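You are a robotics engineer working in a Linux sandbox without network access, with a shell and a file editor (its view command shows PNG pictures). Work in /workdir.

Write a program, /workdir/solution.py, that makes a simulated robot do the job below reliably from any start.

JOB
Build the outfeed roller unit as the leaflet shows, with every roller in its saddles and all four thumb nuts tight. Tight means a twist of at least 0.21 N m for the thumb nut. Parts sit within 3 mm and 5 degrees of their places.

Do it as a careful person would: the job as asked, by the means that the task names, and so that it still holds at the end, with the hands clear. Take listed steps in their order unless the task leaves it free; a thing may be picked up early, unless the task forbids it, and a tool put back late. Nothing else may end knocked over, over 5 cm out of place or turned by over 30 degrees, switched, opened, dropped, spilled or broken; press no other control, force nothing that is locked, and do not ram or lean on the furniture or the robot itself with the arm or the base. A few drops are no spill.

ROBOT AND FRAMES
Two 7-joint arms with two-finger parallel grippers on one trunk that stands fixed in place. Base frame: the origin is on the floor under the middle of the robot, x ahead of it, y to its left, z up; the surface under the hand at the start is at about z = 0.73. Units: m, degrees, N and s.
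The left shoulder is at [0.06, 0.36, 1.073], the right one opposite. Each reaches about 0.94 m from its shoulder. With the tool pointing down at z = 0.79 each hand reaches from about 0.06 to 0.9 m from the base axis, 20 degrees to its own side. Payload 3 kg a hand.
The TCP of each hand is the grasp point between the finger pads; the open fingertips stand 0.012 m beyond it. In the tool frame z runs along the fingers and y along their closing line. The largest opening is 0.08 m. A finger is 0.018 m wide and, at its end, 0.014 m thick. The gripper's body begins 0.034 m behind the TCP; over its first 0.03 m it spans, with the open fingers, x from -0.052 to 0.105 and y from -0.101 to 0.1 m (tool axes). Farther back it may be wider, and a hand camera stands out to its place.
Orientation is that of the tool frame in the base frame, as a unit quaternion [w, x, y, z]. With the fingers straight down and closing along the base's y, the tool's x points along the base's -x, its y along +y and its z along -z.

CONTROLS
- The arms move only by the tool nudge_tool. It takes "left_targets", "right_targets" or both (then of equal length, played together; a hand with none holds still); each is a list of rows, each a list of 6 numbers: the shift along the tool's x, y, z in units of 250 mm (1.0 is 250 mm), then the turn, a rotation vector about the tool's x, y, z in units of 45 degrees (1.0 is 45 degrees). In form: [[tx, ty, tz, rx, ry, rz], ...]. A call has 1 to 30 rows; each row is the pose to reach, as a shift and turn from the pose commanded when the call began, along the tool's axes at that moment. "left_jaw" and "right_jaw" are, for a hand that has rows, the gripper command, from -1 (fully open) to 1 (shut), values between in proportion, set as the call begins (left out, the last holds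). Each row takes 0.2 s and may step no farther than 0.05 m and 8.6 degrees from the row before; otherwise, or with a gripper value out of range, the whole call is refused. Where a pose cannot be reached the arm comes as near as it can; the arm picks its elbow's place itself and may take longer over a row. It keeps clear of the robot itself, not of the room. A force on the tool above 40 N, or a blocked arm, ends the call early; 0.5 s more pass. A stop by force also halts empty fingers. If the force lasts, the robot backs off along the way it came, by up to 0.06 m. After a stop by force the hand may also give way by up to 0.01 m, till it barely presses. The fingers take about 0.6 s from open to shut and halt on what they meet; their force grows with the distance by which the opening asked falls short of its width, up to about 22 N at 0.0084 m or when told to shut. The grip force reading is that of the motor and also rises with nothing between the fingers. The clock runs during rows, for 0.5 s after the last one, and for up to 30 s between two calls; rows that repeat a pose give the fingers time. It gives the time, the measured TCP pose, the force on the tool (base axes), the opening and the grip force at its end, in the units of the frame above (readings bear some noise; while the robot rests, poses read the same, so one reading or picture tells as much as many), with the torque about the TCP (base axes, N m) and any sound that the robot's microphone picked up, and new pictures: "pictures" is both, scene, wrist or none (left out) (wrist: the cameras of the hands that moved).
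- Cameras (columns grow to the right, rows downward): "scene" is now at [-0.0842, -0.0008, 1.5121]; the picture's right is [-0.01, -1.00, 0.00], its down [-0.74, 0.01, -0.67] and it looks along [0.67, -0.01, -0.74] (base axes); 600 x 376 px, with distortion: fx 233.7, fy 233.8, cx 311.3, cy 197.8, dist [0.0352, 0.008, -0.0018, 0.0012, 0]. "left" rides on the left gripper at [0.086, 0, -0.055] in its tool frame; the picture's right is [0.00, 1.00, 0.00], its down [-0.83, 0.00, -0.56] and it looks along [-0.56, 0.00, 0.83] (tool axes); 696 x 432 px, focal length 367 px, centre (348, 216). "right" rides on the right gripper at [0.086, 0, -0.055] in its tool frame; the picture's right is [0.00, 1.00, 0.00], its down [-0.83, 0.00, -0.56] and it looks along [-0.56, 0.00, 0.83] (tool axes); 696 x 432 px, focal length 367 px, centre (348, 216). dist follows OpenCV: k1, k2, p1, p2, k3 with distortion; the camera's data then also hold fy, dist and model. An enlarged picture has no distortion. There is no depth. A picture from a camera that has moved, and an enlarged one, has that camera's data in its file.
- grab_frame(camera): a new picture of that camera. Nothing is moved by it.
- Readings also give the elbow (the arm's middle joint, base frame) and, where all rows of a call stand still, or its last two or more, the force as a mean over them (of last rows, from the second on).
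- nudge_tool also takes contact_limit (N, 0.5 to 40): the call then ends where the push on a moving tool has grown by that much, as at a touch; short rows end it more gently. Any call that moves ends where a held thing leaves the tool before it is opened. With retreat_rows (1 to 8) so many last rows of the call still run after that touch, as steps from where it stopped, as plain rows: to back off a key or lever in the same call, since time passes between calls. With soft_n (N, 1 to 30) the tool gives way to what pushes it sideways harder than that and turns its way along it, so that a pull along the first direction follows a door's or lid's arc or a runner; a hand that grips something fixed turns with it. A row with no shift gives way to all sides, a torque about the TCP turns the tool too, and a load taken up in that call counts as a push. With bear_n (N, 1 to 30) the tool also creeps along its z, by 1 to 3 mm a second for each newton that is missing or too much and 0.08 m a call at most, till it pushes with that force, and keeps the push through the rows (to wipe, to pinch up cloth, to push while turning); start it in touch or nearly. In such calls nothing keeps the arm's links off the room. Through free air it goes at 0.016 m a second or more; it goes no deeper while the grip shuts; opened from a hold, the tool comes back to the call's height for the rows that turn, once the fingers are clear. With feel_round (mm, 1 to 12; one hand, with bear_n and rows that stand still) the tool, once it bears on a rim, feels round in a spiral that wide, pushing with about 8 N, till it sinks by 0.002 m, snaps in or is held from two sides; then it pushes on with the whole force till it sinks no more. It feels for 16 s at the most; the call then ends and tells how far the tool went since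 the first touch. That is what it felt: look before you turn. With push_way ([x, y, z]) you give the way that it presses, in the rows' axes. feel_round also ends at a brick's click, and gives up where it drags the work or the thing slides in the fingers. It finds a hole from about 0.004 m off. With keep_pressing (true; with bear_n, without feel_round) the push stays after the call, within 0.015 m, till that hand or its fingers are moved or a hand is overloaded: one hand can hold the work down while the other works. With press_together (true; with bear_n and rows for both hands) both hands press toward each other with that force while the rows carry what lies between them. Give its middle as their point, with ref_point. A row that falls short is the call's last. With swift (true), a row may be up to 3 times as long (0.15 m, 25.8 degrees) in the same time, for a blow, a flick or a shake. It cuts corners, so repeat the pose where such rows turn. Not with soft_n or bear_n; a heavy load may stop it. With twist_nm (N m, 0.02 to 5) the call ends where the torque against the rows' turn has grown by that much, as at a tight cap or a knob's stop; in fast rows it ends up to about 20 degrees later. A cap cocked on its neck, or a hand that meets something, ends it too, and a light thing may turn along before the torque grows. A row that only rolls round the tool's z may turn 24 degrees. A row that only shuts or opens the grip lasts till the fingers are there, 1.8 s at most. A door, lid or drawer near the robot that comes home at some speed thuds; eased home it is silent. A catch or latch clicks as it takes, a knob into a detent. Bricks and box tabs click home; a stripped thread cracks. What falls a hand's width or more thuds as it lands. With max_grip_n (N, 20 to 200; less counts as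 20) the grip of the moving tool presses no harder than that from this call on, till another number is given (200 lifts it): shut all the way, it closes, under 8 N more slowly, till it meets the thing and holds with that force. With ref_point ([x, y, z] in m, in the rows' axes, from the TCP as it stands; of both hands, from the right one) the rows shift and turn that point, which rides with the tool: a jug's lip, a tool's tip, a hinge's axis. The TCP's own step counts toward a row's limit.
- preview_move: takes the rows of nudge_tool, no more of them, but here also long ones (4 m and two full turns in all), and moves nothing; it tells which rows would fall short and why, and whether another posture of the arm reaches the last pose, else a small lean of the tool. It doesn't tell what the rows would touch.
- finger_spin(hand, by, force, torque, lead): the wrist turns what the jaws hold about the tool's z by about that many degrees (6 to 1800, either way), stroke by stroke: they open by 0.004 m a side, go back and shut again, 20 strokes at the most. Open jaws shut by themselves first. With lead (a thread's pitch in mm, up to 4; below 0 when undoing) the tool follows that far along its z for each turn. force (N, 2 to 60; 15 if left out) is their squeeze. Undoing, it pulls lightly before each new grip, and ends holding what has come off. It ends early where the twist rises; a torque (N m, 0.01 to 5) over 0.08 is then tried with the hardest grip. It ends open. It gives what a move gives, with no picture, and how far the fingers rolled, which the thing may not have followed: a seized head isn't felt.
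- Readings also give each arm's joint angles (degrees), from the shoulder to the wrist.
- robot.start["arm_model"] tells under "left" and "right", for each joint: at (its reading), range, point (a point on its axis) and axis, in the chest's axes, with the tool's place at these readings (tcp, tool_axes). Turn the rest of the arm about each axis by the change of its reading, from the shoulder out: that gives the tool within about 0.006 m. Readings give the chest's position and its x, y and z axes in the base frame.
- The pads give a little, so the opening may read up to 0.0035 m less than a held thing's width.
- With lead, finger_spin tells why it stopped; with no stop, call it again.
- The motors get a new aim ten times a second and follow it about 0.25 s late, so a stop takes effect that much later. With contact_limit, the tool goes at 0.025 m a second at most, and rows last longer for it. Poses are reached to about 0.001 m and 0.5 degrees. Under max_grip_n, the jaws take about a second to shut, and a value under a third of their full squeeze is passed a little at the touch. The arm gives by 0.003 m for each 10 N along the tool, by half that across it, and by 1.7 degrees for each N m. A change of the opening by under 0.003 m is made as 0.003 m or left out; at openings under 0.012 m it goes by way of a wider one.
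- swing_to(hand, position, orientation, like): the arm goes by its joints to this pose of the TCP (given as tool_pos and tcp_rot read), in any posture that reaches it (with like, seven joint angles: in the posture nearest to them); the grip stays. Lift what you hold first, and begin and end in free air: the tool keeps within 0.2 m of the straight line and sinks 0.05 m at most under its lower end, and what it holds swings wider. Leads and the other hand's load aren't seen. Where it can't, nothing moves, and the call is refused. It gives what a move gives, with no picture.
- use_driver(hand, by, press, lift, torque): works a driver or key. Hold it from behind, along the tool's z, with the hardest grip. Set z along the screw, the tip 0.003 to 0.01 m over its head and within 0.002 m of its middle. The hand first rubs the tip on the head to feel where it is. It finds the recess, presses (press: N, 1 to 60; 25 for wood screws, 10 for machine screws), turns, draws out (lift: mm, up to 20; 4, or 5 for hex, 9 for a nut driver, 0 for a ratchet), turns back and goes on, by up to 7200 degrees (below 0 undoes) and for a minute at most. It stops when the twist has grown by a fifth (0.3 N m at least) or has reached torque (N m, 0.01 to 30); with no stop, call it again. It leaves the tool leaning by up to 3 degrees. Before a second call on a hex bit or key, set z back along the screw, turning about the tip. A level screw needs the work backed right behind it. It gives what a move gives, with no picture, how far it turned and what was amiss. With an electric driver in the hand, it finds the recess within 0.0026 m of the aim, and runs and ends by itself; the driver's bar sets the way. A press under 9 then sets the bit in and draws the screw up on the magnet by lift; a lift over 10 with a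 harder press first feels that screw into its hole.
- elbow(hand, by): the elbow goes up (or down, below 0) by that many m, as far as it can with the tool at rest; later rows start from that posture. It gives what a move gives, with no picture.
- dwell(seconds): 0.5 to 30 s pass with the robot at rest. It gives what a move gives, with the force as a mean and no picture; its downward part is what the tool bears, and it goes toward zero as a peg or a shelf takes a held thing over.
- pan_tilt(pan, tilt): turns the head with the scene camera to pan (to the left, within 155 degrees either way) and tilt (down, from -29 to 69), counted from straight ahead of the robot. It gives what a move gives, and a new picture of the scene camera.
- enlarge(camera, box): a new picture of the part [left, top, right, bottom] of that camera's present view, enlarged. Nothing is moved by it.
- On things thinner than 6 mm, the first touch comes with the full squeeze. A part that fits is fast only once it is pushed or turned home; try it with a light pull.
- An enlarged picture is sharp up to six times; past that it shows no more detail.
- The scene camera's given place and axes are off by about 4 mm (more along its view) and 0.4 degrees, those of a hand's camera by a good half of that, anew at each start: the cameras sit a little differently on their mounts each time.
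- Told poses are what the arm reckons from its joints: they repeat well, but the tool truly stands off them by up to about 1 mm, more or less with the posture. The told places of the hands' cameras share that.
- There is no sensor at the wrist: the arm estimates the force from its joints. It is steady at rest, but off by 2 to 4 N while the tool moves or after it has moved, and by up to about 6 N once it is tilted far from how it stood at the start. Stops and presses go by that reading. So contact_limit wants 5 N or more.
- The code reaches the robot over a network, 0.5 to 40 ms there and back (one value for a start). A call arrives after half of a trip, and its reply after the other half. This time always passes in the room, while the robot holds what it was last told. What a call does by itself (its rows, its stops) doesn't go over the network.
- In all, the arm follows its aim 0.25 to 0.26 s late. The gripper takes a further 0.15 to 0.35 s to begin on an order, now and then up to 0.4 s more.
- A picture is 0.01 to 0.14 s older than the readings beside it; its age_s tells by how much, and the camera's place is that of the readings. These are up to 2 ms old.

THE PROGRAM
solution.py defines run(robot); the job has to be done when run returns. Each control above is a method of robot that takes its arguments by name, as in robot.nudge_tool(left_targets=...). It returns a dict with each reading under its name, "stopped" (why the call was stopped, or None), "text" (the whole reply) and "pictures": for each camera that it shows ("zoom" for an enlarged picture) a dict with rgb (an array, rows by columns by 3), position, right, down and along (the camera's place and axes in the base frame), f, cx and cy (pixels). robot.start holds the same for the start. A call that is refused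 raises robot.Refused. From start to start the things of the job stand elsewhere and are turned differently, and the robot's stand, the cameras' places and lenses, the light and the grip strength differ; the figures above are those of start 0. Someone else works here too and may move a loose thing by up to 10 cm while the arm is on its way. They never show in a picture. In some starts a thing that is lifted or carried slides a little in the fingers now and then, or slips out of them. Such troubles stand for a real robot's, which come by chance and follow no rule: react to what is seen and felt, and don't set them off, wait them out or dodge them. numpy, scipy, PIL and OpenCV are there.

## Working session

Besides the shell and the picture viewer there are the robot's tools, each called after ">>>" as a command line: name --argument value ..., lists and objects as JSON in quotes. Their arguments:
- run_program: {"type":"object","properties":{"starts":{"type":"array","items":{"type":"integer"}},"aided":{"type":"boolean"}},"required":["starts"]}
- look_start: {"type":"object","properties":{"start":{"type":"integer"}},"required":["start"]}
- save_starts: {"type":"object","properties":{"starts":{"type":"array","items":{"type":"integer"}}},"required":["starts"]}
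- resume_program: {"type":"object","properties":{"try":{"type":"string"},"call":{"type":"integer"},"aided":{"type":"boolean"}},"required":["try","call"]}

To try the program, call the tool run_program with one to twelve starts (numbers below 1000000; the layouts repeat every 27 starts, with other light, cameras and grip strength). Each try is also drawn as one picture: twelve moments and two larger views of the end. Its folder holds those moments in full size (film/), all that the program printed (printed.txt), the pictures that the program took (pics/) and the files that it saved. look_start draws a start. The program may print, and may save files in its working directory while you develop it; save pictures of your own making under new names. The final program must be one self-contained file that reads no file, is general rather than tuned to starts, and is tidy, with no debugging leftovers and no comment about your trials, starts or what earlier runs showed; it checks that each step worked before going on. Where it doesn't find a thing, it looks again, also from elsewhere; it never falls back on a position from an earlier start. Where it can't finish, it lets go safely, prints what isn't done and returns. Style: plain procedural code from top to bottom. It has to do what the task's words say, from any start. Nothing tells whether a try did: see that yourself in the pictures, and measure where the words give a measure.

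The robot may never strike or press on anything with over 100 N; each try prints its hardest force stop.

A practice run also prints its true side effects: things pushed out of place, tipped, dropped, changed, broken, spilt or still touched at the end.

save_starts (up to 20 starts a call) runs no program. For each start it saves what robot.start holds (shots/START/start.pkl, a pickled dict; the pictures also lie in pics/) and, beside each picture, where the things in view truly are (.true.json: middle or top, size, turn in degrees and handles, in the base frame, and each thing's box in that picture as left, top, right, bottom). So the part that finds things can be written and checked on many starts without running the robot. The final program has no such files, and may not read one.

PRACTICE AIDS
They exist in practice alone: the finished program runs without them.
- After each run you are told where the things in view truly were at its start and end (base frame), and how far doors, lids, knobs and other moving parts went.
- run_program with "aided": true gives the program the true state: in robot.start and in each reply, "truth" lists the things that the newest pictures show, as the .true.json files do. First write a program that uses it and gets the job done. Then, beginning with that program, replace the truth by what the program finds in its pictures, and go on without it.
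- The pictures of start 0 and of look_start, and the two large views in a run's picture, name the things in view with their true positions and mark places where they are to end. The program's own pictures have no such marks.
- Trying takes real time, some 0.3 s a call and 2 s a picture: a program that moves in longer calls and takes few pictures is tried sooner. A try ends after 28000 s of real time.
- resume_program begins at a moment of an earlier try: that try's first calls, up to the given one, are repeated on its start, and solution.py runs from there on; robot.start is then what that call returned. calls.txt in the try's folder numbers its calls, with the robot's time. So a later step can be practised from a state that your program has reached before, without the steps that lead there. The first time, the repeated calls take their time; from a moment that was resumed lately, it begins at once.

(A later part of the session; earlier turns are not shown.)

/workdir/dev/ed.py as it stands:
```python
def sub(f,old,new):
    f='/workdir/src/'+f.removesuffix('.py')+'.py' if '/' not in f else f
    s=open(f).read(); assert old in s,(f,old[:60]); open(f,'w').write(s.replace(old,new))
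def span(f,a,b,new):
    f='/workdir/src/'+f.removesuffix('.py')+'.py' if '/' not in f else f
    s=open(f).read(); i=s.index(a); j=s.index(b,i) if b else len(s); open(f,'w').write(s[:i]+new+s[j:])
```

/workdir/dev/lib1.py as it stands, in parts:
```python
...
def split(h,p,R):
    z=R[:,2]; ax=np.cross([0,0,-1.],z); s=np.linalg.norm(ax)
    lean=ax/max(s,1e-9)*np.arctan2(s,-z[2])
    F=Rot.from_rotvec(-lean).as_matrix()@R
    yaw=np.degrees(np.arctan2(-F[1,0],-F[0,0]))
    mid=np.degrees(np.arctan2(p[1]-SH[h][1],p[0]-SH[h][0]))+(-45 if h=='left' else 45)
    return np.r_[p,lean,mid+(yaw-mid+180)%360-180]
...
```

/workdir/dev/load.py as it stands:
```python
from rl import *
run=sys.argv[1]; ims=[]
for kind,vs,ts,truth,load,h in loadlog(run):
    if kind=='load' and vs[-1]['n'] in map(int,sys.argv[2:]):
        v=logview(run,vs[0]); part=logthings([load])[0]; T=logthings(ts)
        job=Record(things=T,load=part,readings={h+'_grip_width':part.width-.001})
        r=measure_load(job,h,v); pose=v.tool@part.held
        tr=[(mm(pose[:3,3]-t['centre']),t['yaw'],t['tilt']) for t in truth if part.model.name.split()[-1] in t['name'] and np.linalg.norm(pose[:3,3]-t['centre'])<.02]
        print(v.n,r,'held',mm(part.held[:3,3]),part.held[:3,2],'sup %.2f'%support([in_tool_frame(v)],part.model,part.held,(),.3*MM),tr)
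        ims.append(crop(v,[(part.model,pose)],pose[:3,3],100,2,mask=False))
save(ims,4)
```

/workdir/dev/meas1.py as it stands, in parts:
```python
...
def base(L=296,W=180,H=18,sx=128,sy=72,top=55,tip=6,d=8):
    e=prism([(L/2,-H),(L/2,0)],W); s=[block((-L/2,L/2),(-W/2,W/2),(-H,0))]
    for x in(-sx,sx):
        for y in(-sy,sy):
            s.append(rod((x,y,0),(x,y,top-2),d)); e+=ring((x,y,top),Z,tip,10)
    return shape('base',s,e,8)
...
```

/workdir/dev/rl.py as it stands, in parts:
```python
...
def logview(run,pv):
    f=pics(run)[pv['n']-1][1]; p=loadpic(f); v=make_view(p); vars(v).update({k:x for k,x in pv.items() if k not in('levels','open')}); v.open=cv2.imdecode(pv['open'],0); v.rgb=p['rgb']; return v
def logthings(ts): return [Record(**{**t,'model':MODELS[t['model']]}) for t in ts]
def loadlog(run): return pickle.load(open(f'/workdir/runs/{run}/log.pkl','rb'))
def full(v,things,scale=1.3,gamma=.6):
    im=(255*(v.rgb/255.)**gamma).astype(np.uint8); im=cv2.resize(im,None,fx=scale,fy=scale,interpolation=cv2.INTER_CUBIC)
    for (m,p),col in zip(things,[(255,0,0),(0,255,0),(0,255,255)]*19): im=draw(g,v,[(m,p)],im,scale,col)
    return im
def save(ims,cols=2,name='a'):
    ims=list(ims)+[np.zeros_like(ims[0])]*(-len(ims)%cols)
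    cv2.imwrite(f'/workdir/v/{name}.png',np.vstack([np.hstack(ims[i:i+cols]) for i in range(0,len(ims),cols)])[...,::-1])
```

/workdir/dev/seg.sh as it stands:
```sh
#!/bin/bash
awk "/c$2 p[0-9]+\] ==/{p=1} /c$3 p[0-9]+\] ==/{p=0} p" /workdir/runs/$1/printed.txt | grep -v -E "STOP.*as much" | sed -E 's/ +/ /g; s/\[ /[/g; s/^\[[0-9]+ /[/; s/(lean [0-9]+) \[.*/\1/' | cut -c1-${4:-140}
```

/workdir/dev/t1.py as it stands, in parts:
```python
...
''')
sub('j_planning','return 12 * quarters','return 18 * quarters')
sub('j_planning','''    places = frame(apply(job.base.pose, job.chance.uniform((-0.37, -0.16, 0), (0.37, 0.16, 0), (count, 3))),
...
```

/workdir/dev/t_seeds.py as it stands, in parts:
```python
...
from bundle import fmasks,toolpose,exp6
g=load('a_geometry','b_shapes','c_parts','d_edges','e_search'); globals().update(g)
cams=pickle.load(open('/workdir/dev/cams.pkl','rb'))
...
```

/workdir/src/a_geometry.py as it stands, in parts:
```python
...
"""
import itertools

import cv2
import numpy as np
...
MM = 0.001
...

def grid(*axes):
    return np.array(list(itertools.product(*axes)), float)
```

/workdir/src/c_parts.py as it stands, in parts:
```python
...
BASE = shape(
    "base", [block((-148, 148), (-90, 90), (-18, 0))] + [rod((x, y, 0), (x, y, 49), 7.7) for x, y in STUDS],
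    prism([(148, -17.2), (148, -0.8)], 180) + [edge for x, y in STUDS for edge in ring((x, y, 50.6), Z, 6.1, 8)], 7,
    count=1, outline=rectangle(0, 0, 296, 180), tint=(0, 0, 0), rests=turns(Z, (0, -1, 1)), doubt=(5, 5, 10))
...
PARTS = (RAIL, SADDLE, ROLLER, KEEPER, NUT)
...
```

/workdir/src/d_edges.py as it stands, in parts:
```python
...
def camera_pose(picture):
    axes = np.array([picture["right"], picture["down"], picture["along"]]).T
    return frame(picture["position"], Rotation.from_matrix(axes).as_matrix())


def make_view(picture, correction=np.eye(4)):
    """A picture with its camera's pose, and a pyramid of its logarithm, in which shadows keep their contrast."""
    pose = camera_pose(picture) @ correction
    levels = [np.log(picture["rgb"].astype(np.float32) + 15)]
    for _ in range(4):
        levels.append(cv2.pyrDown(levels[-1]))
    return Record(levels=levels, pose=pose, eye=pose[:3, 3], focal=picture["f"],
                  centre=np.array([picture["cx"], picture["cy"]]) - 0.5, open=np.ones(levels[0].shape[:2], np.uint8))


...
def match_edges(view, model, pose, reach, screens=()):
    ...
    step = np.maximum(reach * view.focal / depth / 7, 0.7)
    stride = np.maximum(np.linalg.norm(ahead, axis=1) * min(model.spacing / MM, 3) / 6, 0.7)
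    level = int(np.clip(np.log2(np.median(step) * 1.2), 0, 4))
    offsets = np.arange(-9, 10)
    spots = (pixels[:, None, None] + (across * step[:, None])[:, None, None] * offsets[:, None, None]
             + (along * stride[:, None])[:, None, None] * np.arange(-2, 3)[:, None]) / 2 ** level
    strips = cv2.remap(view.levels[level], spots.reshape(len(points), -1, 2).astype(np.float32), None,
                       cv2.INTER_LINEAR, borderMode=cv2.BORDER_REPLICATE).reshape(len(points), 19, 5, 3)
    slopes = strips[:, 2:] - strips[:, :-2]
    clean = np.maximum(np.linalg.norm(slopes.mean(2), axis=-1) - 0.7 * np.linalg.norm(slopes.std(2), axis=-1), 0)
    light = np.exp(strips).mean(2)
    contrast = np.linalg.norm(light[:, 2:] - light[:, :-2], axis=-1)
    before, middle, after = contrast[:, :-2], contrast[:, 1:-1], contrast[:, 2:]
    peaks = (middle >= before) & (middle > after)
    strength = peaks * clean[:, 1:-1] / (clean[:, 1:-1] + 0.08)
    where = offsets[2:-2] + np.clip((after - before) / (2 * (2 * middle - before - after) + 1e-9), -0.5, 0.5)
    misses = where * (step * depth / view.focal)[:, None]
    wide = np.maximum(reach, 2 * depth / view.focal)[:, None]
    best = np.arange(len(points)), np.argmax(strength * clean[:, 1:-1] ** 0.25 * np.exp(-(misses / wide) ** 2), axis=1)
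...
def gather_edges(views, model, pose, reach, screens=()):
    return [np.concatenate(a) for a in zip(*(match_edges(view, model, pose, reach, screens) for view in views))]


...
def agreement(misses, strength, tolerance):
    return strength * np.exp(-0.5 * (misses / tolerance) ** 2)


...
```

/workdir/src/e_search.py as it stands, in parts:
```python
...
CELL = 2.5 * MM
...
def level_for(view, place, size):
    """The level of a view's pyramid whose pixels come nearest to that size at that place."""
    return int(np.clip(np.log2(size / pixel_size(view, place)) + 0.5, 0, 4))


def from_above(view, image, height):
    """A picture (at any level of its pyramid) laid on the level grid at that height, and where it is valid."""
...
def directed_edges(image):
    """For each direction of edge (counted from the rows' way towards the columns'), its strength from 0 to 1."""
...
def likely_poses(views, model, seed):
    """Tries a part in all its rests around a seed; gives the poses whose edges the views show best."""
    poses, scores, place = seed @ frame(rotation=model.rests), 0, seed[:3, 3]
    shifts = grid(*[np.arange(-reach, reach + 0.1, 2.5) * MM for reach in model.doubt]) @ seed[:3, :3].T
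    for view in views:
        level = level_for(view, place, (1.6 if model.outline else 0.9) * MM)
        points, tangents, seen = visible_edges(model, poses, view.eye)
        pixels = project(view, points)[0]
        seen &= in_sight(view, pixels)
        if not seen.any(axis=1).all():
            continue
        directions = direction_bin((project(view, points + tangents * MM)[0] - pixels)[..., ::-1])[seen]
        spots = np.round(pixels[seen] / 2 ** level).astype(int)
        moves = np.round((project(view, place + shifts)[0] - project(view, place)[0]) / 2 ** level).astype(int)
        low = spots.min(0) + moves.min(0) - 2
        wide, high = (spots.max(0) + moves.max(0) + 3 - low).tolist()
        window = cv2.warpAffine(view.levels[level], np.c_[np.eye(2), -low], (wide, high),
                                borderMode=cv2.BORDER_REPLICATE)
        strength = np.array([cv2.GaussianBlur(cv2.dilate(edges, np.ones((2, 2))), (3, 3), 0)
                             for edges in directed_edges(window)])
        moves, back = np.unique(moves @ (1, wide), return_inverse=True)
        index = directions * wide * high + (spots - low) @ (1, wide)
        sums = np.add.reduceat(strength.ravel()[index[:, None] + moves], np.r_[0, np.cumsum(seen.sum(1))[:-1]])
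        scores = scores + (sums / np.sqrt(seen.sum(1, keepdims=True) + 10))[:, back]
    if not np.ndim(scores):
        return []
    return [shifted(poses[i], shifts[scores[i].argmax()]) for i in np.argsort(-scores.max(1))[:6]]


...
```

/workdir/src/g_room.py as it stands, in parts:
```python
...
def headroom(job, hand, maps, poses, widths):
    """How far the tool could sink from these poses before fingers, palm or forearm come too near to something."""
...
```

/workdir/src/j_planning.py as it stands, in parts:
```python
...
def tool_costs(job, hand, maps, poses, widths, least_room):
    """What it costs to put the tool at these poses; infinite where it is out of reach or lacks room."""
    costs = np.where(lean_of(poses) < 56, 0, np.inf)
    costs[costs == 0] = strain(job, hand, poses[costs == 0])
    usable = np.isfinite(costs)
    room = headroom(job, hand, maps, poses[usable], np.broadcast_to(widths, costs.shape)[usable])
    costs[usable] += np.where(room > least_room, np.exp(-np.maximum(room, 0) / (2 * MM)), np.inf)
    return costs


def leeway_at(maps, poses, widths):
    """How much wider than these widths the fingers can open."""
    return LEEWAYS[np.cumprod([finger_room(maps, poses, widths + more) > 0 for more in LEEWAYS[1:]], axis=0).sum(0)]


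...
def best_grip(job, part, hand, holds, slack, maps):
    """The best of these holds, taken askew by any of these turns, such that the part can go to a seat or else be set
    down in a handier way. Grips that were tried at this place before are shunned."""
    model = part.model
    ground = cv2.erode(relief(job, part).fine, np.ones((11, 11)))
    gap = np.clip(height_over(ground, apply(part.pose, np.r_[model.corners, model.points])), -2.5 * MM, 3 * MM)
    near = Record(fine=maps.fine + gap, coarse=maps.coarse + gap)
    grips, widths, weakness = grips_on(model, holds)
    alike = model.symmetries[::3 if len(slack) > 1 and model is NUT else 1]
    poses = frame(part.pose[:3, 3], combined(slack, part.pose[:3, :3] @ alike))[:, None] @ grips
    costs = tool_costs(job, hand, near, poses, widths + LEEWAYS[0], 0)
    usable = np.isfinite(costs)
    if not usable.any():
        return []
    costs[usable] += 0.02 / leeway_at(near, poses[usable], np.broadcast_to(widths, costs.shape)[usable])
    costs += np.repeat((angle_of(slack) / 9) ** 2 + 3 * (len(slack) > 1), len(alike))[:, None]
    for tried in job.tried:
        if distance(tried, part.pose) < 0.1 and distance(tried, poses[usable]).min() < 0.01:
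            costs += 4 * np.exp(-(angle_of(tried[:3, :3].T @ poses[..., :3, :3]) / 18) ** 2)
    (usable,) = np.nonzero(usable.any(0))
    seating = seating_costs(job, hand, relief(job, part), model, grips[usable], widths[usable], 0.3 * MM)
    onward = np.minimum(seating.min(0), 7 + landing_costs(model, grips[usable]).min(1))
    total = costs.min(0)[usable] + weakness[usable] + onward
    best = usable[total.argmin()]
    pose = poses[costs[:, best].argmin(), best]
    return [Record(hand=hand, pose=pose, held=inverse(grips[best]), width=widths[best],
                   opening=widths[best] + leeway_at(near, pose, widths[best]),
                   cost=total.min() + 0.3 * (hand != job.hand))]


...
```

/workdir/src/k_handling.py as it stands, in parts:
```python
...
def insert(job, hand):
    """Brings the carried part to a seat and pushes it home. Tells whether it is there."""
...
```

```bash
cd /workdir && python3 dev/brief.py 029_start58 029_start59 029_start60 029_start61 029_start65 029_start67 | cut -c1-260
```

```text
## 029_start58 (17 plain) 
survey True [sid [59 52] sad [65 61 59 59 58 57 54 48] rol [63 61 58 54] kee [56 49] thu [60 58 55 50] bas [61] mat [75] rol [77] sti [84] lea [63]]
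c141 sad (589,-115,751) l c7.2 w24+7 l15 e(1,0,10) felt(-3,1,-10) S5
c462 str (559,-252,755) r c2.0 w22+25 l0 e(0,0,6) go_round S1
c495 str (560,-307,755) r c2.0 w22+25 l0 sway S0
The roller unit is built and its thumb nuts are tight.
END real 2505
## 029_start59 (10 plain) 
survey True [sid [71 60] sad [75 67 71 71 63 71 69 64] rol [72 67 68 65] kee [71 75] thu [73 69 70 67] bas [73] mat [79] rol [74] sti [89] lea [68]]
c169 sad (853,-74,745) u0.9 r c14.8 w16+25 l24 noseat noins:p90 REF down
c192 sad#1 (667,75,768) r c2.3 w24+25 l0 S3
c218 sad (466,-70,745) u0.9 r c5.2 w16+25 l6 S7
c272 sad (861,-171,742) u0.0 r c36.5 w16+25 l22 noseat noins:p119 down
c295 sad#1 (607,-183,750) u-0.0 l c20.9 w16+25 l31 noseat noins:p124 down
c318 sad#2 (663,38,767) l c2.3 w24+25 l0 S2
c344 sad (455,-250,737) u0.0 r c21.5 w24+17 l19 noseat noins:p137 down
c367 sad#1 (628,-193,749) r c4.2 w16+25 l0 S0
c393 sad (462,-309,737) u0.0 r c22.9 w24+25 l19 noseat noins:p150 down
c414 sad#1 (524,-172,749) r c4.3 w16+25 l0 S1
c440 sad (600,-360,737) u0.0 r c18.4 w24+25 l30 noseat noins:p163 down
c463 sad#1 (609,-188,749) l c4.9 w16+25 l0 e(2,-1,8) felt(-5,-1,0) S6
c626 str (660,-307,754) r c2.0 w22+25 l0 sway S1
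c704 nut (796,-134,746) r c2.7 w29+25 l0 noseat noins:p239 down
c728 nut#1 (625,-174,745) r c2.3 w29+25 l0 sp1100 S1 sp1127 S1 sp246 S1
c771 nut (849,-136,741) u0.7 r c16.1 w29+25 l20 noseat noins:p256 down
c792 nut#1 (619,-172,745) r c2.3 w29+25 l0 sp1090 S0 sp1120 S0 sp821 S0
c837 nut (741,-355,737) r c9.3 w29+25 l0 noseat noins:p273 down
c857 nut#1 (553,-178,745) l c2.3 w29+25 l0 sp1030 S2 sp1020 S2 sp1020 S2 sp338 S2
The roller unit is built and its thumb nuts are tight.
END real 2589
## 029_start60 (13 plain) 
survey True [sid [70 68] sad [74 65 62 66 76 73 71 58] rol [66 63 62 58] kee [68 73] thu [69 72 72 71] bas [74] mat [76] rol [74] sti [87] lea [60]]
c82 rai (754,109,756) l c1.6 w26+25 l0 unit!:p62 noins:p62 down +str +str +rai +rai +rol +rol +rol +rol +nut +nut +nut +nut +sad +sad +sad +sad +sad +sad +sad +sad
survey True [sid [74 70] sad [66 64 71 70 68 67 63 60] rol [63 66 61 53] kee [62 59] thu [69 68 68 64] bas [74] mat [75] rol [72] sti [88] lea [60]]
c216 rai (479,109,758) l c1.6 w26+25 l0 sway sway S1
c274 sad (801,130,745) u0.9 l c10.7 w16+25 l6 noseat noins:p147 e(1,0,4) down
c295 sad#1 (603,152,768) l c2.3 w24+25 l0 e(0,0,8) felt(-6,0,0) S3
c439 sad (418,-151,746) u0.8 l c5.4 w16+25 l13 load!w15.5:p199 S6
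c467 sad (554,-308,740) u-0.0 r c14.8 w24+25 l30 noseat noins:p204 down
c490 sad#1 (573,-124,749) r c4.2 w16+25 l0 S1
c620 str (609,-202,754) l c2.0 w22+25 l0 e(0,1,5) sway sway S1
c684 nut (651,-82,748) r c9.7 w29+25 l7 noseat noins:p269 down
c705 nut#1 (639,-130,745) r c2.3 w29+25 l0 sp1070 S1 sp1128 S1 sp262 S1
c748 nut (419,-89,742) u0.8 l c6.0 w29+25 l41 sp1000 S2 sp1030 S2 sp314 S2
The roller unit is built and its thumb nuts are tight.
END real 2679
## 029_start61 (13 plain) 
survey True [sid [67 78] sad [80 70 75 75 74 77 78 73] rol [67 65 63 62] kee [75 75] thu [69 71 69 69] bas [79] mat [80] rol [76] sti [88] lea [69]]
c141 sad (669,-137,750) notake:p81
c149 sad#1 (670,-136,748) +sad LOST:p83 notake:p83 searched
c181 sad (861,-62,737) u-0.0 r c33.5 w24+17 l23 noseat noins:p94 down
c202 sad#1 (656,6,764) u0.0 r c17.2 w24+25 l32 REF noseat noins:p101 REF e(0,-1,10) down
c233 sad#2 (685,23,769) r c2.3 w24+25 l0 S5
c393 sad (547,-211,751) l c7.7 w16+7 l8 noseat noins:p156 down
c424 sad#1 (670,100,768) l c4.2 w16+25 l0 S6
c528 rol (794,347,756) notake:p192
c534 rol#1 (795,347,754) l c1.9 w36+25 l0 S3
c618 nut (731,-132,745) r c10.0 w29+25 l8 noseat noins:p221 down
c639 nut#1 (612,-181,745) r c2.3 w29+25 l0 noseat noins:p226 down
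c660 nut#2 (566,-168,745) r c2.3 w29+25 l0 sp1030 S3 sp1100 S3 sp591 S3
c705 nut (830,-139,746) r c10.4 w29+25 l15 noseat noins:p243 down
c726 nut#1 (637,-177,745) r c2.3 w29+25 l0 sp1120 S1 sp1120 S1 sp261 S1
c771 nut (796,-192,744) r c2.3 w29+25 l0 noseat noins:p260 down
c793 nut#1 (635,-167,745) r c2.3 w29+25 l0 sp1060 S0 sp1120 S0 sp631 S0
c836 nut (852,-262,737) r c10.6 w29+25 l9 noseat noins:p277 down
c857 nut#1 (526,-181,745) l c2.3 w29+25 l0 sp1160 S2 sp1020 S2 sp840 S2 sp171 S2
The roller unit is built and its thumb nuts are tight.
END real 2501
## 029_start65 (15 plain) 
survey True [sid [72 60] sad [62 62 67 71 63 59 58 57] rol [70 68 60 60] kee [66 71] thu [66 64 63 58] bas [69] mat [81] rol [77] sti [89] lea [63]]
c88 rai (754,60,756) l c1.6 w26+25 l0 unit!:p66 noins:p66 down +str +str +rai +rai +rol +rol +rol +rol +nut +nut +nut +nut +sad +sad +sad +sad +sad +sad +sad +sad
survey True [sid [72 76] sad [73 69 72 70 69 68 64 73] rol [67 67 67 62] kee [71 74] thu [72 73 76 71] bas [69] mat [82] rol [75] sti [90] lea [63]]
c354 sad (416,-173,745) u0.9 l c3.4 w24+25 l25 e(0,0,9) felt(1,0,-10) S5
c437 sad (706,-356,737) u0.0 r c15.4 w24+25 l45 noseat noins:p197 down
c458 sad#1 (610,-162,749) l c4.2 w16+25 l0 S6
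c590 str (609,-251,752) r c2.0 w22+25 l0
c620 str#1 (691,58,798) S0 notake:p250
c699 nut (431,-86,748) r c2.3 w29+25 l0 noseat noins:p274 down
c764 nut#1 (470,-188,745) r c2.3 w29+25 l0 sp1060 S0 sp1120 S0 sp124 S0
c808 nut (452,-351,738) r c9.6 w29+25 l5 noseat noins:p303 down
c829 nut#1 (560,-160,746) l c2.3 w29+25 l0 sp1150 S2 sp1030 S2 sp135 S2
The roller unit is built and its thumb nuts are tight.
END real 2645
## 029_start67 (10 plain) 
survey True [sid [77 58] sad [73 67 69 76 75 72 72 77] rol [57 53 51] kee [78 74] thu [70 73 77 75] bas [76] mat [78] rol [76] sti [89] lea [64]]
c114 rai (837,214,758) l c5.4 w26+25 l15
c144 rai#1 (740,53,772) S0 notake:p81
c176 sad (464,48,745) u0.9 l c4.0 w24+25 l25 S4
c230 sad (853,-44,740) r c7.8 w24+25 l30 REF S3
c260 sad (821,-101,750) r c7.2 w16+25 l23 load!w15.4:p119 S0
c310 sad (469,-261,747) u0.9 r c7.1 w16+25 l13 S7
c336 sad (676,-354,742) r c9.3 w16+25 l0 noseat noins:p140 down
c357 sad#1 (545,-158,749) l c4.2 w16+25 l0 S6
c437 rol (743,340,760) l c1.6 w36+25 l0 S1 +rol searched
c565 str (659,-251,754) r c1.9 w22+25 l0 sway S1
c671 nut (855,-175,738) r c10.9 w29+25 l15 noseat noins:p264 down
c692 nut#1 (635,-164,745) r c2.3 w29+25 l0 sp1110 S0 sp1099 S0
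c768 nut (833,-290,747) r c9.7 w29+25 l7 noseat noins:p291 down
c791 nut#1 (544,-174,745) l c2.3 w29+25 l0 noseat noins:p300 down
c825 nut#2 (577,-170,744) l c2.3 w29+25 l0 sp1110 S2 sp1020 S2 sp123 S2
The roller unit is built and its thumb nuts are tight.
END real 2401
```

```bash
cd /workdir && for s in 54 55 56 62 63 66 58 59; do echo $s $(ls runs/029_start$s/pics | wc -l) $(wc -c < runs/029_start$s/printed.txt) $(ls -l --time-style=full-iso runs/029_start$s/pics | awk '{print $7}' | sort | sed -n '2p;$p' | cut -c1-8) $(stat -c %y runs/029_start$s/printed.txt runs/029_start$s/solution.py| cut -c12-19); done; cat dev/brief.py | head -60
```

```text
54 114 0 00:00:00 00:00:00 00:06:22 00:06:22
55 122 0 00:00:00 00:00:00 00:06:22 00:06:22
56 90 0 00:00:00 00:00:00 00:06:48 00:06:48
62 98 0 00:00:00 00:00:00 00:06:48 00:06:48
63 98 0 00:00:00 00:00:00 00:06:46 00:06:46
66 98 0 00:00:00 00:00:00 00:06:48 00:06:47
58 486 34338 00:00:00 00:00:00 00:48:07 00:06:21
59 578 43096 00:00:00 00:00:00 00:49:42 00:06:32
import sys,re
for run in sys.argv[1:]:
    out=[];cur=None
    for l in open(f'/workdir/runs/{run}/printed.txt'):
        l=l.rstrip()
        if not l: continue
        m=re.match(r'\[(\d+) c(\d+) p(\d+)\] +(.*)',l)
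        if not m: out.append('\n'+l[:200]); continue
        t,c,p,s=m.groups()
        if s.startswith('=='):
            k=re.match(r'== (.*) try (\d+) at \[(.*?)\] up \[(.*?)\]',s); u=[float(x) for x in k[4].split()]
            out.append('\nc%s %s%s (%s)%s'%(c,k[1].split()[-1][:3],'#'+k[2] if k[2]!='0' else '',','.join(k[3].split()),'' if u[2]>.9 else ' u%.1f'%u[2]))
        elif s.startswith('grip None'): out.append(' NOGRIP')
        elif s.startswith('grip'): k=s.split(); out.append(' %s %s %s l%s'%(k[1][0],k[2],k[3],k[5]))
        elif s.startswith('found False'): out.append(' LOST:p'+p)
        elif s.startswith('found True seat') and 'None' not in s: out.append(' S'+s.split()[3])
        elif s.startswith('take False'): out.append(' notake:p'+p)
        elif s.startswith('load False'): out.append(' load!%s:p%s'%(s.split()[2],p))
        elif s.startswith('unit False'): out.append(' unit!:p'+p)
        elif s.startswith('insert False'): out.append(' noins:p'+p)
        elif s.startswith('set_down'): out.append(' down')
        elif s.startswith('search'): out.append(' searched')
        elif s.startswith('added'): out.append(' +%s%s'%(s.split(' [')[0].split()[-1][:3],'?' if 'terr -' in s else ''))
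        elif s.startswith('spin'): out.append(' sp%s'%s.split()[1].split('.')[0])
        elif s.startswith('STOP finger_spin') and 'torque asked' not in s: out.append(' SPINSTOP['+s[17:60]+']')
        elif s.startswith('move') and ' False' in s:
            e=[float(x) for x in re.search(r'err \[(.*?)\]',s)[1].split()]
            if max(map(abs,e))>3: out.append(' e(%d,%d,%d)'%tuple(map(round,e)))
        elif s.startswith('STOP') and 'changed by as much' not in s and 'finger_spin' not in s: out.append(' STOP['+s[5:70]+']')
        elif s.startswith('felt'): out.append(' felt(%s)'%','.join('%d'%round(float(x)) for x in re.findall(r'-?[\d.]+',s.split(']')[0])))
        elif s.startswith(('sway','go_round')): out.append(' '+s.split()[0])
        elif s.startswith('SOUND'): out.append(' '+s[:60])
        elif s.startswith('REFUSED'): out.append(' REF')
        elif s.startswith('noseat'): out.append(' noseat')
        elif s.startswith('survey'): out.append('\n'+re.sub(r"[',()]",'',s)[:170])
        elif s.startswith('END'): out.append('\n'+s)
    txt=''.join(out).split('\n'); res=[]; n=0
    for l in txt:
        if re.fullmatch(r'c\d+ \w+ \([-\d,]+\)( sw)*( [lr] c[\d.]+ w[\d+]+ l\d+)( sw)*( S\d| sp\d+| sw)+',l): n+=1; continue
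        res.append(l)
    print('##',run,'(%d plain)'%n,'\n'.join(res))
```

```bash
cd /workdir && cat py; cat dev/t_survey.py; cat > /tmp/mem.py <<'EOF'
import resource,sys,runpy
sys.argv=['t_survey.py','2']
runpy.run_path('/workdir/dev/t_survey.py',run_name='__main__')
print('peak MB',resource.getrusage(resource.RUSAGE_SELF).ru_maxrss/1024)
EOF
./py /tmp/mem.py | cut -c1-200
```

```text
#!/bin/bash
PYTHONPATH=/workdir/dev:$PYTHONPATH exec python3 "$@"
import sys; sys.path.insert(0,'/workdir/dev')
from d10 import *
np.set_printoptions(precision=3,suppress=True,linewidth=200)
for s in map(int,sys.argv[1:]):
    job,V,d=data(s); t0=time.time()
    g['look_over']=lambda *a:V; g['park']=lambda *a:None
    job.robot=Record(pan_tilt=lambda **k:dict(pictures=dict(scene=d['scene'])),enlarge=lambda **k:dict(pictures=dict(zoom=d['scene'])))
    mid=overview(job); t1=time.time()
    survey(job,mid); print('start',s,'%.0f+%.0fs'%(t1-t0,time.time()-t1),'floor %.4f'%job.floor,end=' ')
    for m in (LEAFLET,):
        for t in things_of(job,m): print(m.name[:4],'%.2f'%t.support,np.round((t.pose-job.base.pose)[:3,3]*1e3).astype(int),end=' ')
    for m in (BASE,)+PARTS:
        T=[t for t in d['truth'] if m.name.split()[-1] in t['name']]
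        print(m.name[:3],*['%.0f'%(100*t.support)+('' if len(T)<m.count or min(np.linalg.norm(t.pose[:3,3]-u['centre']) for u in T)<.005 else '!') for t in things_of(job,m)],'' if len(things_of(job,m))==m.count else 'MISSING',end='| ')
    print(flush=True)
    pickle.dump(([(t.model.name,t.pose,t.support) for t in job.things],job.floor),open(f'/workdir/dev/job{s}.pkl','wb'))
start 2 4+137s floor 0.7304 leaf 0.78 [320 -11 103] bas 60 | sid 77 54 | sad 66 62 57 54 54 54 52 48 | rol 64 62 65 61 | kee 60 59 | thu 64 57 56 51 | 
peak MB 530.8671875
```

```bash
cd /workdir && grep -n "levels" src/*.py dev/trace.py dev/rl.py dev/vis.py dev/why.py dev/load.py | cut -c1-200; cat dev/regress.py dev/rdiff.py dev/rl.py
```

```text
src/d_edges.py:13:    levels = [np.log(picture["rgb"].astype(np.float32) + 15)]
src/d_edges.py:15:        levels.append(cv2.pyrDown(levels[-1]))
src/d_edges.py:16:    return Record(levels=levels, pose=pose, eye=pose[:3, 3], focal=picture["f"],
src/d_edges.py:17:                  centre=np.array([picture["cx"], picture["cy"]]) - 0.5, open=np.ones(levels[0].shape[:2], np.uint8))
src/d_edges.py:103:    strips = cv2.remap(view.levels[level], spots.reshape(len(points), -1, 2).astype(np.float32), None,
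src/e_search.py:60:        laid, valid = from_above(view, view.levels[level_for(view, np.r_[view.eye[:2], height], 0.7 * CELL)], height)
src/e_search.py:97:        tint = cv2.GaussianBlur(view.levels[level] @ np.float32(model.tint), (0, 0), size / 10)
src/e_search.py:137:        window = cv2.warpAffine(view.levels[level], np.c_[np.eye(2), -low], (wide, high),
src/e_search.py:188:        tints += list(view.levels[0][rows, columns] @ find.model.tint)
src/g_room.py:78:        levels = (solid.offsets - x[:, None, None] * solid.normals[:, 0] - y[:, None] * solid.normals[:, 1]) / upward
src/g_room.py:79:        top, bottom = levels[..., upward > 0].min(-1), levels[..., upward < 0].max(-1)
dev/trace.py:43:    d['lenses'] = {h: {**vars(l), 'levels': None, 'open': cv2.imencode('.png', l.open)[1]} for h, l in job.lenses.items()}
dev/trace.py:72:def pv(v): return {**vars(v), 'levels': None, 'open': cv2.imencode('.png', v.open)[1]}
dev/rl.py:26:    f=pics(run)[pv['n']-1][1]; p=loadpic(f); v=make_view(p); vars(v).update({k:x for k,x in pv.items() if k not in('levels','open')}); v.open=cv2.imdecode(pv['open'],0); v.rgb=p['rgb']; r
from rl import *
out={}
g['spot']=lambda *a:None
for run in sys.argv[2:]:
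  for kind,vs,ts,truth,k,h in loadlog(run):
    if kind=='again':
        T=logthings(ts); part=T[k]; V=[logview(run,p) for p in vs]
        job=Record(things=T,base=[t for t in T if t.model is BASE][0],floor=[t for t in T if t.model is MAT][0].pose[2,3]-.009)
        r=find_again(job,V,part)
        tr=[t for t in truth if part.model.name.split()[-1] in t['name'] and np.linalg.norm(part.pose[:3,3]-t['centre'])<.015]
        out[run,vs[-1]['n']]=(part.model.name,r,part.seat,part.pose,tr)
pickle.dump(out,open(sys.argv[1],'wb'))
import pickle,sys,numpy as np
np.set_printoptions(precision=1,suppress=True,linewidth=200)
a,b=(pickle.load(open(f,'rb')) for f in sys.argv[1:3])
for k in a:
    (m,r,s,p,t),(_,r2,s2,p2,t2)=a[k],b[k]
    if r!=r2 or (r and (s!=s2 or np.linalg.norm((p-p2)[:3,3])>.002 or (m!='roller' and abs(p[2,2]-p2[2,2])>.25))):
        print(k[0][2:],k[1],m[:6],r,s,p[:3,3]*1e3,'%.1f'%p[2,2],'->',r2,s2,p2[:3,3]*1e3,'%.1f'%p2[2,2],[(x['centre'],x['tilt']) for x in t or t2])
for n,d in (('a',a),('b',b)):
    for M in ('saddle','thumb nut','roller','side rail','keeper strip'):
        e=np.array([(p[:3,3]-t[0]['centre'])*1e3 for m,r,s,p,t in d.values() if r and t and m==M and (s is None or M=='thumb nut')])
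        if len(e): print(n,M,len(e),'rms',np.sqrt((e**2).mean(0)),'max',abs(e).max(0))
import sys; sys.path.insert(0,'/workdir/dev')
from d10 import *
import cv2
np.set_printoptions(precision=2,suppress=True,linewidth=200)
MODELS = {m.name: m for m in (*PARTS, BASE, MAT, RACK, STICKS, LEAFLET)}
def state(run,call):
    st=pickle.load(open(f'/workdir/runs/{run}/states.pkl','rb')); k=max([c for c in st if c<=call] or [min(st)]); d=pickle.loads(st[k])
    job=Record(**{'tried':[],**d}); job.load=None; job.readings={h+'_grip_width':.08 for h in HANDS}
    job.things=[Record(**{**t,'model':MODELS[t['model']]}) for t in d['things']]; job.base=things_of(job,BASE)[0]
    job.lenses={h:Record(**{**l,'open':cv2.imdecode(l['open'],0)}) for h,l in d['lenses'].items()}
    return job
def pics(run): return sorted((int(os.path.basename(f).split('_')[0]),f[:-4]) for f in glob.glob(f'/workdir/runs/{run}/pics/*.png'))
def getview(job,run,n,w=.08):
    f=pics(run)[n-1][1]; h=f.split('_')[-1]; job.readings[h+'_grip_width']=w
    p=loadpic(f); v=tool_view(job,h,p); v.rgb=p['rgb']; v.hand=h; return v
def crop(v,things,at,half=70,scale=4,gamma=.6,mask=True):
    im=(255*(v.rgb/255.)**gamma).astype(np.uint8)
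    if mask: im=np.where(v.open[...,None]>0,im,im//2+np.uint8([0,0,50]))
    im=cv2.resize(im,None,fx=scale,fy=scale,interpolation=cv2.INTER_CUBIC)
    for (m,p),col in zip(things,[(255,0,0),(0,255,0),(0,255,255)]*9): im=draw(g,v,[(m,p)],im,scale,col)
    c=project(v,np.asarray(at))[0]; x,y=(np.clip(c,half,np.array(v.open.shape[::-1])-half)*scale).astype(int); h=half*scale
    return im[y-h:y+h,x-h:x+h]
def mm(v): return np.round(np.asarray(v)*1e3,1)
def rv(R): return np.round(Rotation.from_matrix(R).as_rotvec(degrees=True),2)
def logview(run,pv):
    f=pics(run)[pv['n']-1][1]; p=loadpic(f); v=make_view(p); vars(v).update({k:x for k,x in pv.items() if k not in('levels','open')}); v.open=cv2.imdecode(pv['open'],0); v.rgb=p['rgb']; return v
def logthings(ts): return [Record(**{**t,'model':MODELS[t['model']]}) for t in ts]
def loadlog(run): return pickle.load(open(f'/workdir/runs/{run}/log.pkl','rb'))
def full(v,things,scale=1.3,gamma=.6):
    im=(255*(v.rgb/255.)**gamma).astype(np.uint8); im=cv2.resize(im,None,fx=scale,fy=scale,interpolation=cv2.INTER_CUBIC)
    for (m,p),col in zip(things,[(255,0,0),(0,255,0),(0,255,255)]*19): im=draw(g,v,[(m,p)],im,scale,col)
    return im
def save(ims,cols=2,name='a'):
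    ims=list(ims)+[np.zeros_like(ims[0])]*(-len(ims)%cols)
    cv2.imwrite(f'/workdir/v/{name}.png',np.vstack([np.hstack(ims[i:i+cols]) for i in range(0,len(ims),cols)])[...,::-1])
```

```bash
cd /workdir && cp -r src dev/src_029 && cat > /tmp/e1.py <<'EOF'
import sys; sys.path.insert(0,'/workdir/dev')
from ed import *
sub('d_edges','''def make_view(picture, correction=np.eye(4)):
    """A picture with its camera's pose, and a pyramid of its logarithm, in which shadows keep their contrast."""
    pose = camera_pose(picture) @ correction
    levels = [np.log(picture["rgb"].astype(np.float32) + 15)]
    for _ in range(4):
        levels.append(cv2.pyrDown(levels[-1]))
''','''def logarithm(image):
    """In the logarithm of a picture, what lies in shadow keeps its contrast."""
    return np.log(image + np.float32(15))


def make_view(picture, correction=np.eye(4)):
    """A picture, also in ever halved sizes, with its camera's pose and a mask of where it may be used."""
    pose = camera_pose(picture) @ correction
    levels = [np.ascontiguousarray(picture["rgb"], np.uint8)]
    for _ in range(4):
        levels.append(np.uint8(np.round(np.exp(cv2.pyrDown(logarithm(levels[-1]))) - 15)))
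''')
sub('d_edges','''    slopes = strips[:, 2:] - strips[:, :-2]
''','''    slopes = logarithm(strips[:, 2:]) - logarithm(strips[:, :-2])
''')
sub('d_edges','''light = np.exp(strips).mean(2)''','''light = strips.mean(2)''')
sub('e_search','''        laid, valid = from_above(view, view.levels[level_for(view, np.r_[view.eye[:2], height], 0.7 * CELL)], height)
''','''        level = level_for(view, np.r_[view.eye[:2], height], 0.7 * CELL)
        laid, valid = from_above(view, logarithm(view.levels[level]), height)
''')
sub('e_search','cv2.GaussianBlur(view.levels[level] @','cv2.GaussianBlur(logarithm(view.levels[level]) @')
sub('e_search','in directed_edges(window)])','in directed_edges(logarithm(window))])')
sub('e_search','list(view.levels[0][rows, columns] @','list(logarithm(view.levels[0][rows, columns]) @')
sub('e_search','''        index = directions * wide * high + (spots - low) @ (1, wide)
        sums = np.add.reduceat(strength.ravel()[index[:, None] + moves], np.r_[0, np.cumsum(seen.sum(1))[:-1]])
''','''        indices = np.split(directions * wide * high + (spots - low) @ (1, wide), np.cumsum(seen.sum(1))[:-1])
        sums = np.array([strength.ravel()[index[:, None] + moves].sum(0) for index in indices])
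''')
sub('a_geometry','''def grid(*axes):
    return np.array(list(itertools.product(*axes)), float)
''','''def grid(*axes):
    return np.array(list(itertools.product(*axes)), float)


def in_batches(function, *arrays):
    """Applies a function to long arrays piece by piece, which saves memory."""
    pieces = zip(*(np.array_split(array, len(array) // 500 + 1) for array in arrays))
    return np.concatenate([function(*piece) for piece in pieces])
''')
sub('a_geometry','import itertools\n','import itertools\nfrom functools import partial\n')
sub('j_planning','''    room = headroom(job, hand, maps, poses[usable], np.broadcast_to(widths, costs.shape)[usable])
''','''    room = in_batches(partial(headroom, job, hand, maps), poses[usable], np.broadcast_to(widths, costs.shape)[usable])
''')
sub('j_planning','''    costs[usable] += 0.02 / leeway_at(near, poses[usable], np.broadcast_to(widths, costs.shape)[usable])
''','''    leeways = in_batches(partial(leeway_at, near), poses[usable], np.broadcast_to(widths, costs.shape)[usable])
    costs[usable] += 0.02 / leeways
''')
EOF
python3 /tmp/e1.py; ./py /tmp/mem.py | cut -c1-250
```

```text
import {'VmHWM': 79, 'RssAnon': 37, 'RssFile': 41}
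views 12 {'VmHWM': 260, 'RssAnon': 141, 'RssFile': 46}
{'outline_seeds': 63, 'fits': 1, 'likely_poses': 21, 'relief': 31, 'tint_seeds': 56} {'VmHWM': 260, 'RssAnon': 192, 'RssFile': 49}
side rail {'outline_seeds': 63, 'fits': 1, 'likely_poses': 21, 'relief': 31, 'tint_seeds': 56, 'best_grip': 55, 'plan_rest': 70} {'VmHWM': 260, 'RssAnon': 192, 'RssFile': 50}
saddle {'relief': 31, 'best_grip': 75, 'plan_rest': 40} {'VmHWM': 260, 'RssAnon': 205, 'RssFile': 50}
roller {'relief': 31, 'best_grip': 56, 'plan_rest': 70} {'VmHWM': 260, 'RssAnon': 205, 'RssFile': 50}
keeper strip {'relief': 31, 'best_grip': 55, 'plan_rest': 48} {'VmHWM': 260, 'RssAnon': 205, 'RssFile': 50}
thumb nut {'relief': 31, 'best_grip': 75, 'plan_rest': 55} {'VmHWM': 260, 'RssAnon': 205, 'RssFile': 50}
```

```bash
cd /workdir && (./py dev/t_survey.py 0 1 2 3 5 6 > /tmp/s1.txt 2>&1 &) ; ./py dev/t_survey.py 7 8 9 10 12 13 > /tmp/s2.txt 2>&1; sleep 75; cut -c1-250 /tmp/s1.txt /tmp/s2.txt
```

```text
start 0 3+26s floor 0.7291 leaf 0.81 [314 -38 104] bas 76 | sid 71 76 | sad 75 73 80 64 78 65 72 71 | rol 74 68 66 65 | kee 77 77 | thu 71 75 74 73 | 
start 1 3+31s floor 0.7286 leaf 0.77 [321  60 103] bas 81 | sid 73 71 | sad 69 70 66 81 72 76 73 77 | rol 65 68 58 58 | kee 79 79 | thu 71 75 71 72 | 
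start 2 3+103s floor 0.7302 leaf 0.77 [320 -11 103] bas 61 | sid 76 54 | sad 66 62 56 54 54 54 52 51 | rol 64 62 65 61 | kee 59 59 | thu 64 57 56 51 | 
start 3 3+41s floor 0.7284 leaf 0.77 [325 -32 102] bas 63 | sid 65 66 | sad 71 66 69 79 73 74 70 76 | rol 71 69 68 53 | kee 72 74 | thu 74 77 74 69 | 
start 5 3+24s floor 0.7291 leaf 0.76 [317 -26 102] bas 75 | sid 63 71 | sad 67 78 73 69 71 71 79 71 | rol 67 65 65 64 | kee 76 76 | thu 69 74 69 75 | 
start 6 3+30s floor 0.7298 leaf 0.74 [305  55 101] bas 72 | sid 71 69 | sad 75 66 69 74 71 69 69 69 | rol 69 68 65 61 | kee 71 76 | thu 69 68 75 74 | 
start 7 3+48s floor 0.7293 leaf 0.75 [345  41 102] bas 69 | sid 71 79 | sad 76 75 78 81 79 84 81 61 | rol 68 68 62 61 | kee 80 82 | thu 75 73 71 75 | 
start 8 3+22s floor 0.7295 leaf 0.74 [329  58 102] bas 76 | sid 67 69 | sad 65 75 71 75 77 72 73 75 | rol 63 65 62 62 | kee 79 80 | thu 74 73 71 66 | 
start 9 3+38s floor 0.7293 leaf 0.65 [318 -38 103] bas 75 | sid 74 71 | sad 73 75 73 71 78 76 66 71 | rol 67 68 63 53 | kee 77 80 | thu 72 77 72 75 | 
start 10 3+29s floor 0.7295 leaf 0.73 [300 -29 104] bas 71 | sid 71 61 | sad 70 72 70 74 70 69 70 63 | rol 63 65 63 63 | kee 69 70 | thu 68 67 68 65 | 
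start 12 3+29s floor 0.7285 leaf 0.79 [299 -32 105] bas 76 | sid 71 78 | sad 70 72 74 70 67 72 75 71 | rol 65 62 64 62 | kee 77 74 | thu 68 70 73 65 | 
start 13 4+51s floor 0.7307 leaf 0.82 [315 -40 102] bas 60 | sid 64 65 | sad 68 72 65 63 77 72 69 62 | rol 73 72 65 72 | kee 75 73 | thu 69 74 67 61 | 
```

```bash
cd /workdir && R="029_start58 029_start59 029_start60 029_start61 029_start65 029_start67 025_start29 025_start30 025_start32"; (SRC=/workdir/dev/src_029 ./py dev/regress.py /tmp/ra.pkl $R &) ; ./py dev/regress.py /tmp/rb.pkl $R; sleep 25; python3 dev/rdiff.py /tmp/ra.pkl /tmp/rb.pkl | cut -c1-220
```

```text
9_start65 248 keeper True None [691.8  58.2 798.8] 1.0 -> True 0 [690.9  58.6 795.7] 1.0 [([0.691, 0.06, 0.795], 0)]
5_start29 279 thumb  True None [ 619.6 -173.3  742.4] -1.0 -> True None [ 619.1 -173.6  744.8] -1.0 []
5_start29 294 thumb  False None [ 595.1 -152.7  742.2] -1.0 -> True None [ 595.1 -152.6  742.4] -1.0 []
a saddle 131 rms [0.6 0.6 0.8] max [2.3 1.8 2.5]
a thumb nut 8 rms [0.8 0.9 0.8] max [1.5 1.7 1.6]
a roller 39 rms [0.5 0.6 0.8] max [1.1 1.5 2.3]
a side rail 29 rms [0.7 1.2 0.8] max [1.5 5.7 1.7]
a keeper strip 19 rms [0.7 0.6 1.3] max [1.4 1.8 3.8]
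b saddle 131 rms [0.6 0.6 0.8] max [2.2 1.7 2.4]
b thumb nut 8 rms [0.8 0.9 0.8] max [1.5 1.6 1.6]
b roller 39 rms [0.5 0.6 0.8] max [1.1 1.6 2.4]
b side rail 29 rms [0.6 1.2 0.8] max [1.5 5.7 1.8]
b keeper strip 18 rms [0.7 0.5 0.9] max [1.4 1.  1.9]
```

```bash
cd /workdir && dev/seg.sh 029_start60 82 190 200 | head -40; dev/seg.sh 029_start65 88 190 200 | head -24
```

```text
[c82 p57] == side rail try 0 at [754 109 756] up [-0. -0. 1.] real 1041
[c87 p59] found True seat None sup 0.68 moved [0.3 0. -0.8] terr [-0.1 -0.6 0.1]
[c87 p59] grip left c1.6 w26+25 lean 0 held [-0. -0. 2.]
[c89 p59] move left True err [0.3 0.1 -0.6] [-0.3 -0. -0.3] goal [754 109 758] lean 0
[c91 p59] take True
[c92 p60] load True w25.7 sup 0.62 d [-0. -0. -0.2] [0. -0.3 -0. ]
[c96 p61] load True w25.7 sup 0.70 d [0.5 0. -1.8] [-0. -1.5 0. ]
[c96 p61] unit True [-0.5 0.5 0. ] [0.01, 0.0, 0.1]
[c98 p62] load True w25.7 sup 0.65 d [0.1 -0. 0.2] [0. 0.4 -0. ]
[c98 p62] unit False [0. 0. 0.] [0.0, 0.0, 0.0]
[c98 p62] insert False
[c102 p62] move left True err [-0.4 -0.2 -0.1] [-0. -0. -0.3] goal [748 139 757] lean 0
[c108 p64] unit True [-0.9 -0.1 0.3] [0.0, 0.0, -0.15]
[c108 p64] found True seat None sup 0.71 moved [-0.2 -0.4 -1.9] terr [0.1 -0.6 0.5]
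[c108 p64] set_down None
[c189 p116] added keeper strip [609 -202 754] 0.62 terr [-0.1 -0.1 1.3]
[c189 p116] added keeper strip [609 -257 754] 0.60 terr [-0.1 -0.1 1.6]
[c189 p116] added side rail [479 109 757] 0.75 terr [-1.1 -0.5 1.1]
[c189 p116] added side rail [747 139 755] 0.71 terr [-0.1 -0.6 -0.1]
[c189 p116] added roller [554 391 760] 0.63 terr [-0.5 0.2 1. ]
[c189 p116] added roller [484 390 759] 0.66 terr [-0.7 -0.1 0.1]
[c189 p116] added roller [624 391 759] 0.62 terr [-0.6 0.1 0.6]
[c189 p116] added roller [773 435 757] 0.54 terr [-0.9 0.2 0.5]
[c189 p116] added thumb nut [651 -82 747] 0.70 
[c189 p116] added thumb nut [745 -143 747] 0.69 
[c189 p116] added thumb nut [667 -301 739] 0.68 
[c189 p116] added thumb nut [419 -89 742] 0.65 
[c189 p116] added saddle [801 130 745] 0.67 terr [-0.4 -0.4 0. ]
[c189 p116] added saddle [418 -151 745] 0.64 terr [-0.7 -0.7 0.6]
[c189 p116] added saddle [554 -308 738] 0.72 terr [-0.5 0.3 0.8]
[c189 p116] added saddle [652 -142 749] 0.70 terr [0. -0.9 -0.8]
[c189 p116] added saddle [788 -111 751] 0.68 terr [-0.9 -0.4 1. ]
[c189 p116] added saddle [601 -70 751] 0.68 terr [-0.3 0.3 1.2]
[c189 p116] added saddle [479 -122 750] 0.63 terr [-0.1 0.6 0.8]
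[c189 p116] added saddle [433 6 751] 0.60 terr [-1. -0.4 1.2]
[c189 p116] survey True [('sid', [74, 70]), ('sad', [66, 64, 71, 70, 68, 67, 63, 60]), ('rol', [63, 66, 61, 53]), ('kee', [62, 59]), ('thu', [69, 68, 68, 64]), ('bas', [74]), ('mat', [75]), ('rol', [7
[c189 p116] == side rail try 0 at [747 139 755] up [-0. 0. 1.] real 1371
[c196 p118] found True seat None sup 0.70 moved [0.3 0.5 0.5] terr [0.2 -0.1 0.4]
[c196 p118] grip left c2.0 w26+17 lean 0 held [-0. -0. 2.]
[c198 p118] move left True err [0.1 -0.4 0.2] [-0. -0.3 0.2] goal [748 139 758] lean 0
[c88 p61] == side rail try 0 at [754 60 756] up [0. -0. 1.] real 1099
[c93 p63] found True seat None sup 0.80 moved [0.5 0.2 -0.4] terr [0. 0.7 0.2]
[c93 p63] grip left c1.6 w26+25 lean 0 held [-0. -0. 2.]
[c95 p63] move left True err [-0. 0.6 0.1] [0.2 0.2 -0.2] goal [755 60 758] lean 0
[c97 p63] take True
[c98 p64] load True w25.8 sup 0.69 d [-0.1 -0. -0.1] [0. -1. -0.]
[c102 p65] load True w25.8 sup 0.74 d [-0. -0. 0.1] [0. -0.1 -0. ]
[c102 p65] unit True [-0.3 -0.4 0. ] [0.0, -0.0, -0.09]
[c104 p66] load True w25.8 sup 0.72 d [0. -0. 0.1] [0. 0.1 -0. ]
[c104 p66] unit False [0. 0. 0.] [0.0, 0.0, 0.0]
[c104 p66] insert False
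[c108 p66] move left True err [0.8 0.3 -0.4] [-0.2 0.1 0.2] goal [585 -168 759] lean 0
[c114 p68] found True seat None sup 0.82 moved [-0.5 -0.1 -0.2] terr [0.1 -0.3 1. ]
[c114 p68] set_down None
[c195 p120] added keeper strip [609 -306 752] 0.71 terr [-0.2 0.8 -0.5]
[c195 p120] added keeper strip [609 -251 752] 0.75 terr [-0.2 0.8 -0.3]
[c195 p120] added side rail [585 -168 756] 0.73 terr [-0.6 -0.2 0.5]
[c195 p120] added side rail [481 59 755] 0.76 terr [0.1 -0.1 -0.1]
[c195 p120] added roller [555 341 758] 0.68 terr [0.1 0.2 -0.2]
[c195 p120] added roller [485 341 758] 0.68 terr [0.1 0.2 -0.4]
[c195 p120] added roller [625 341 759] 0.67 terr [0.1 0.5 0.5]
[c195 p120] added roller [746 341 756] 0.63 terr [0. 0.6 -0.2]
[c195 p120] added thumb nut [779 -142 746] 0.72 
[c195 p120] added thumb nut [452 -351 738] 0.74 
```

```bash
cd /workdir && cat > dev/unit.py <<'EOF'
from rl import *
ims=[]
for run,n in zip(sys.argv[1::2],map(int,sys.argv[2::2])):
  for kind,vs,ts,truth,k,h in loadlog(run):
    if kind=='unit' and vs[-1]['n']==n:
        T=logthings(ts); V=[logview(run,p) for p in vs]; base=[t for t in T if t.model is BASE][0]
        for VV in ([V[0]],[V[-1]],V):
            _,_,m,s,l=gather_edges(VV,BASE,base.pose,.9*MM,[t for t in T if t.model in PARTS]); a=agreement(m,s,.6*MM)
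            print(run,len(VV),'long %d %.2f'%(l.sum(),a[l].mean()),'cross %d %.2f'%((~l).sum(),a[~l].mean()))
        for v in V:
            im=full(v,[(BASE,base.pose)],1); ims.append(np.where(v.open[...,None]>0,im,im//2+np.uint8([0,0,50])))
save(ims,2)
EOF
./py dev/unit.py 029_start60 62 029_start65 66
```

```text
029_start60 1 long 4 0.61 cross 48 0.72
029_start60 1 long 0 nan cross 8 0.50
029_start60 2 long 4 0.61 cross 56 0.69
029_start65 1 long 2 0.46 cross 42 0.81
029_start65 1 long 0 nan cross 8 0.64
029_start65 2 long 2 0.46 cross 50 0.79/workdir/dev/unit.py:9: RuntimeWarning: Mean of empty slice.
  print(run,len(VV),'long %d %.2f'%(l.sum(),a[l].mean()),'cross %d %.2f'%((~l).sum(),a[~l].mean()))
numpy/_core/_methods.py:144: RuntimeWarning: invalid value encountered in scalar divide
  ret = ret.dtype.type(ret / rcount)
```

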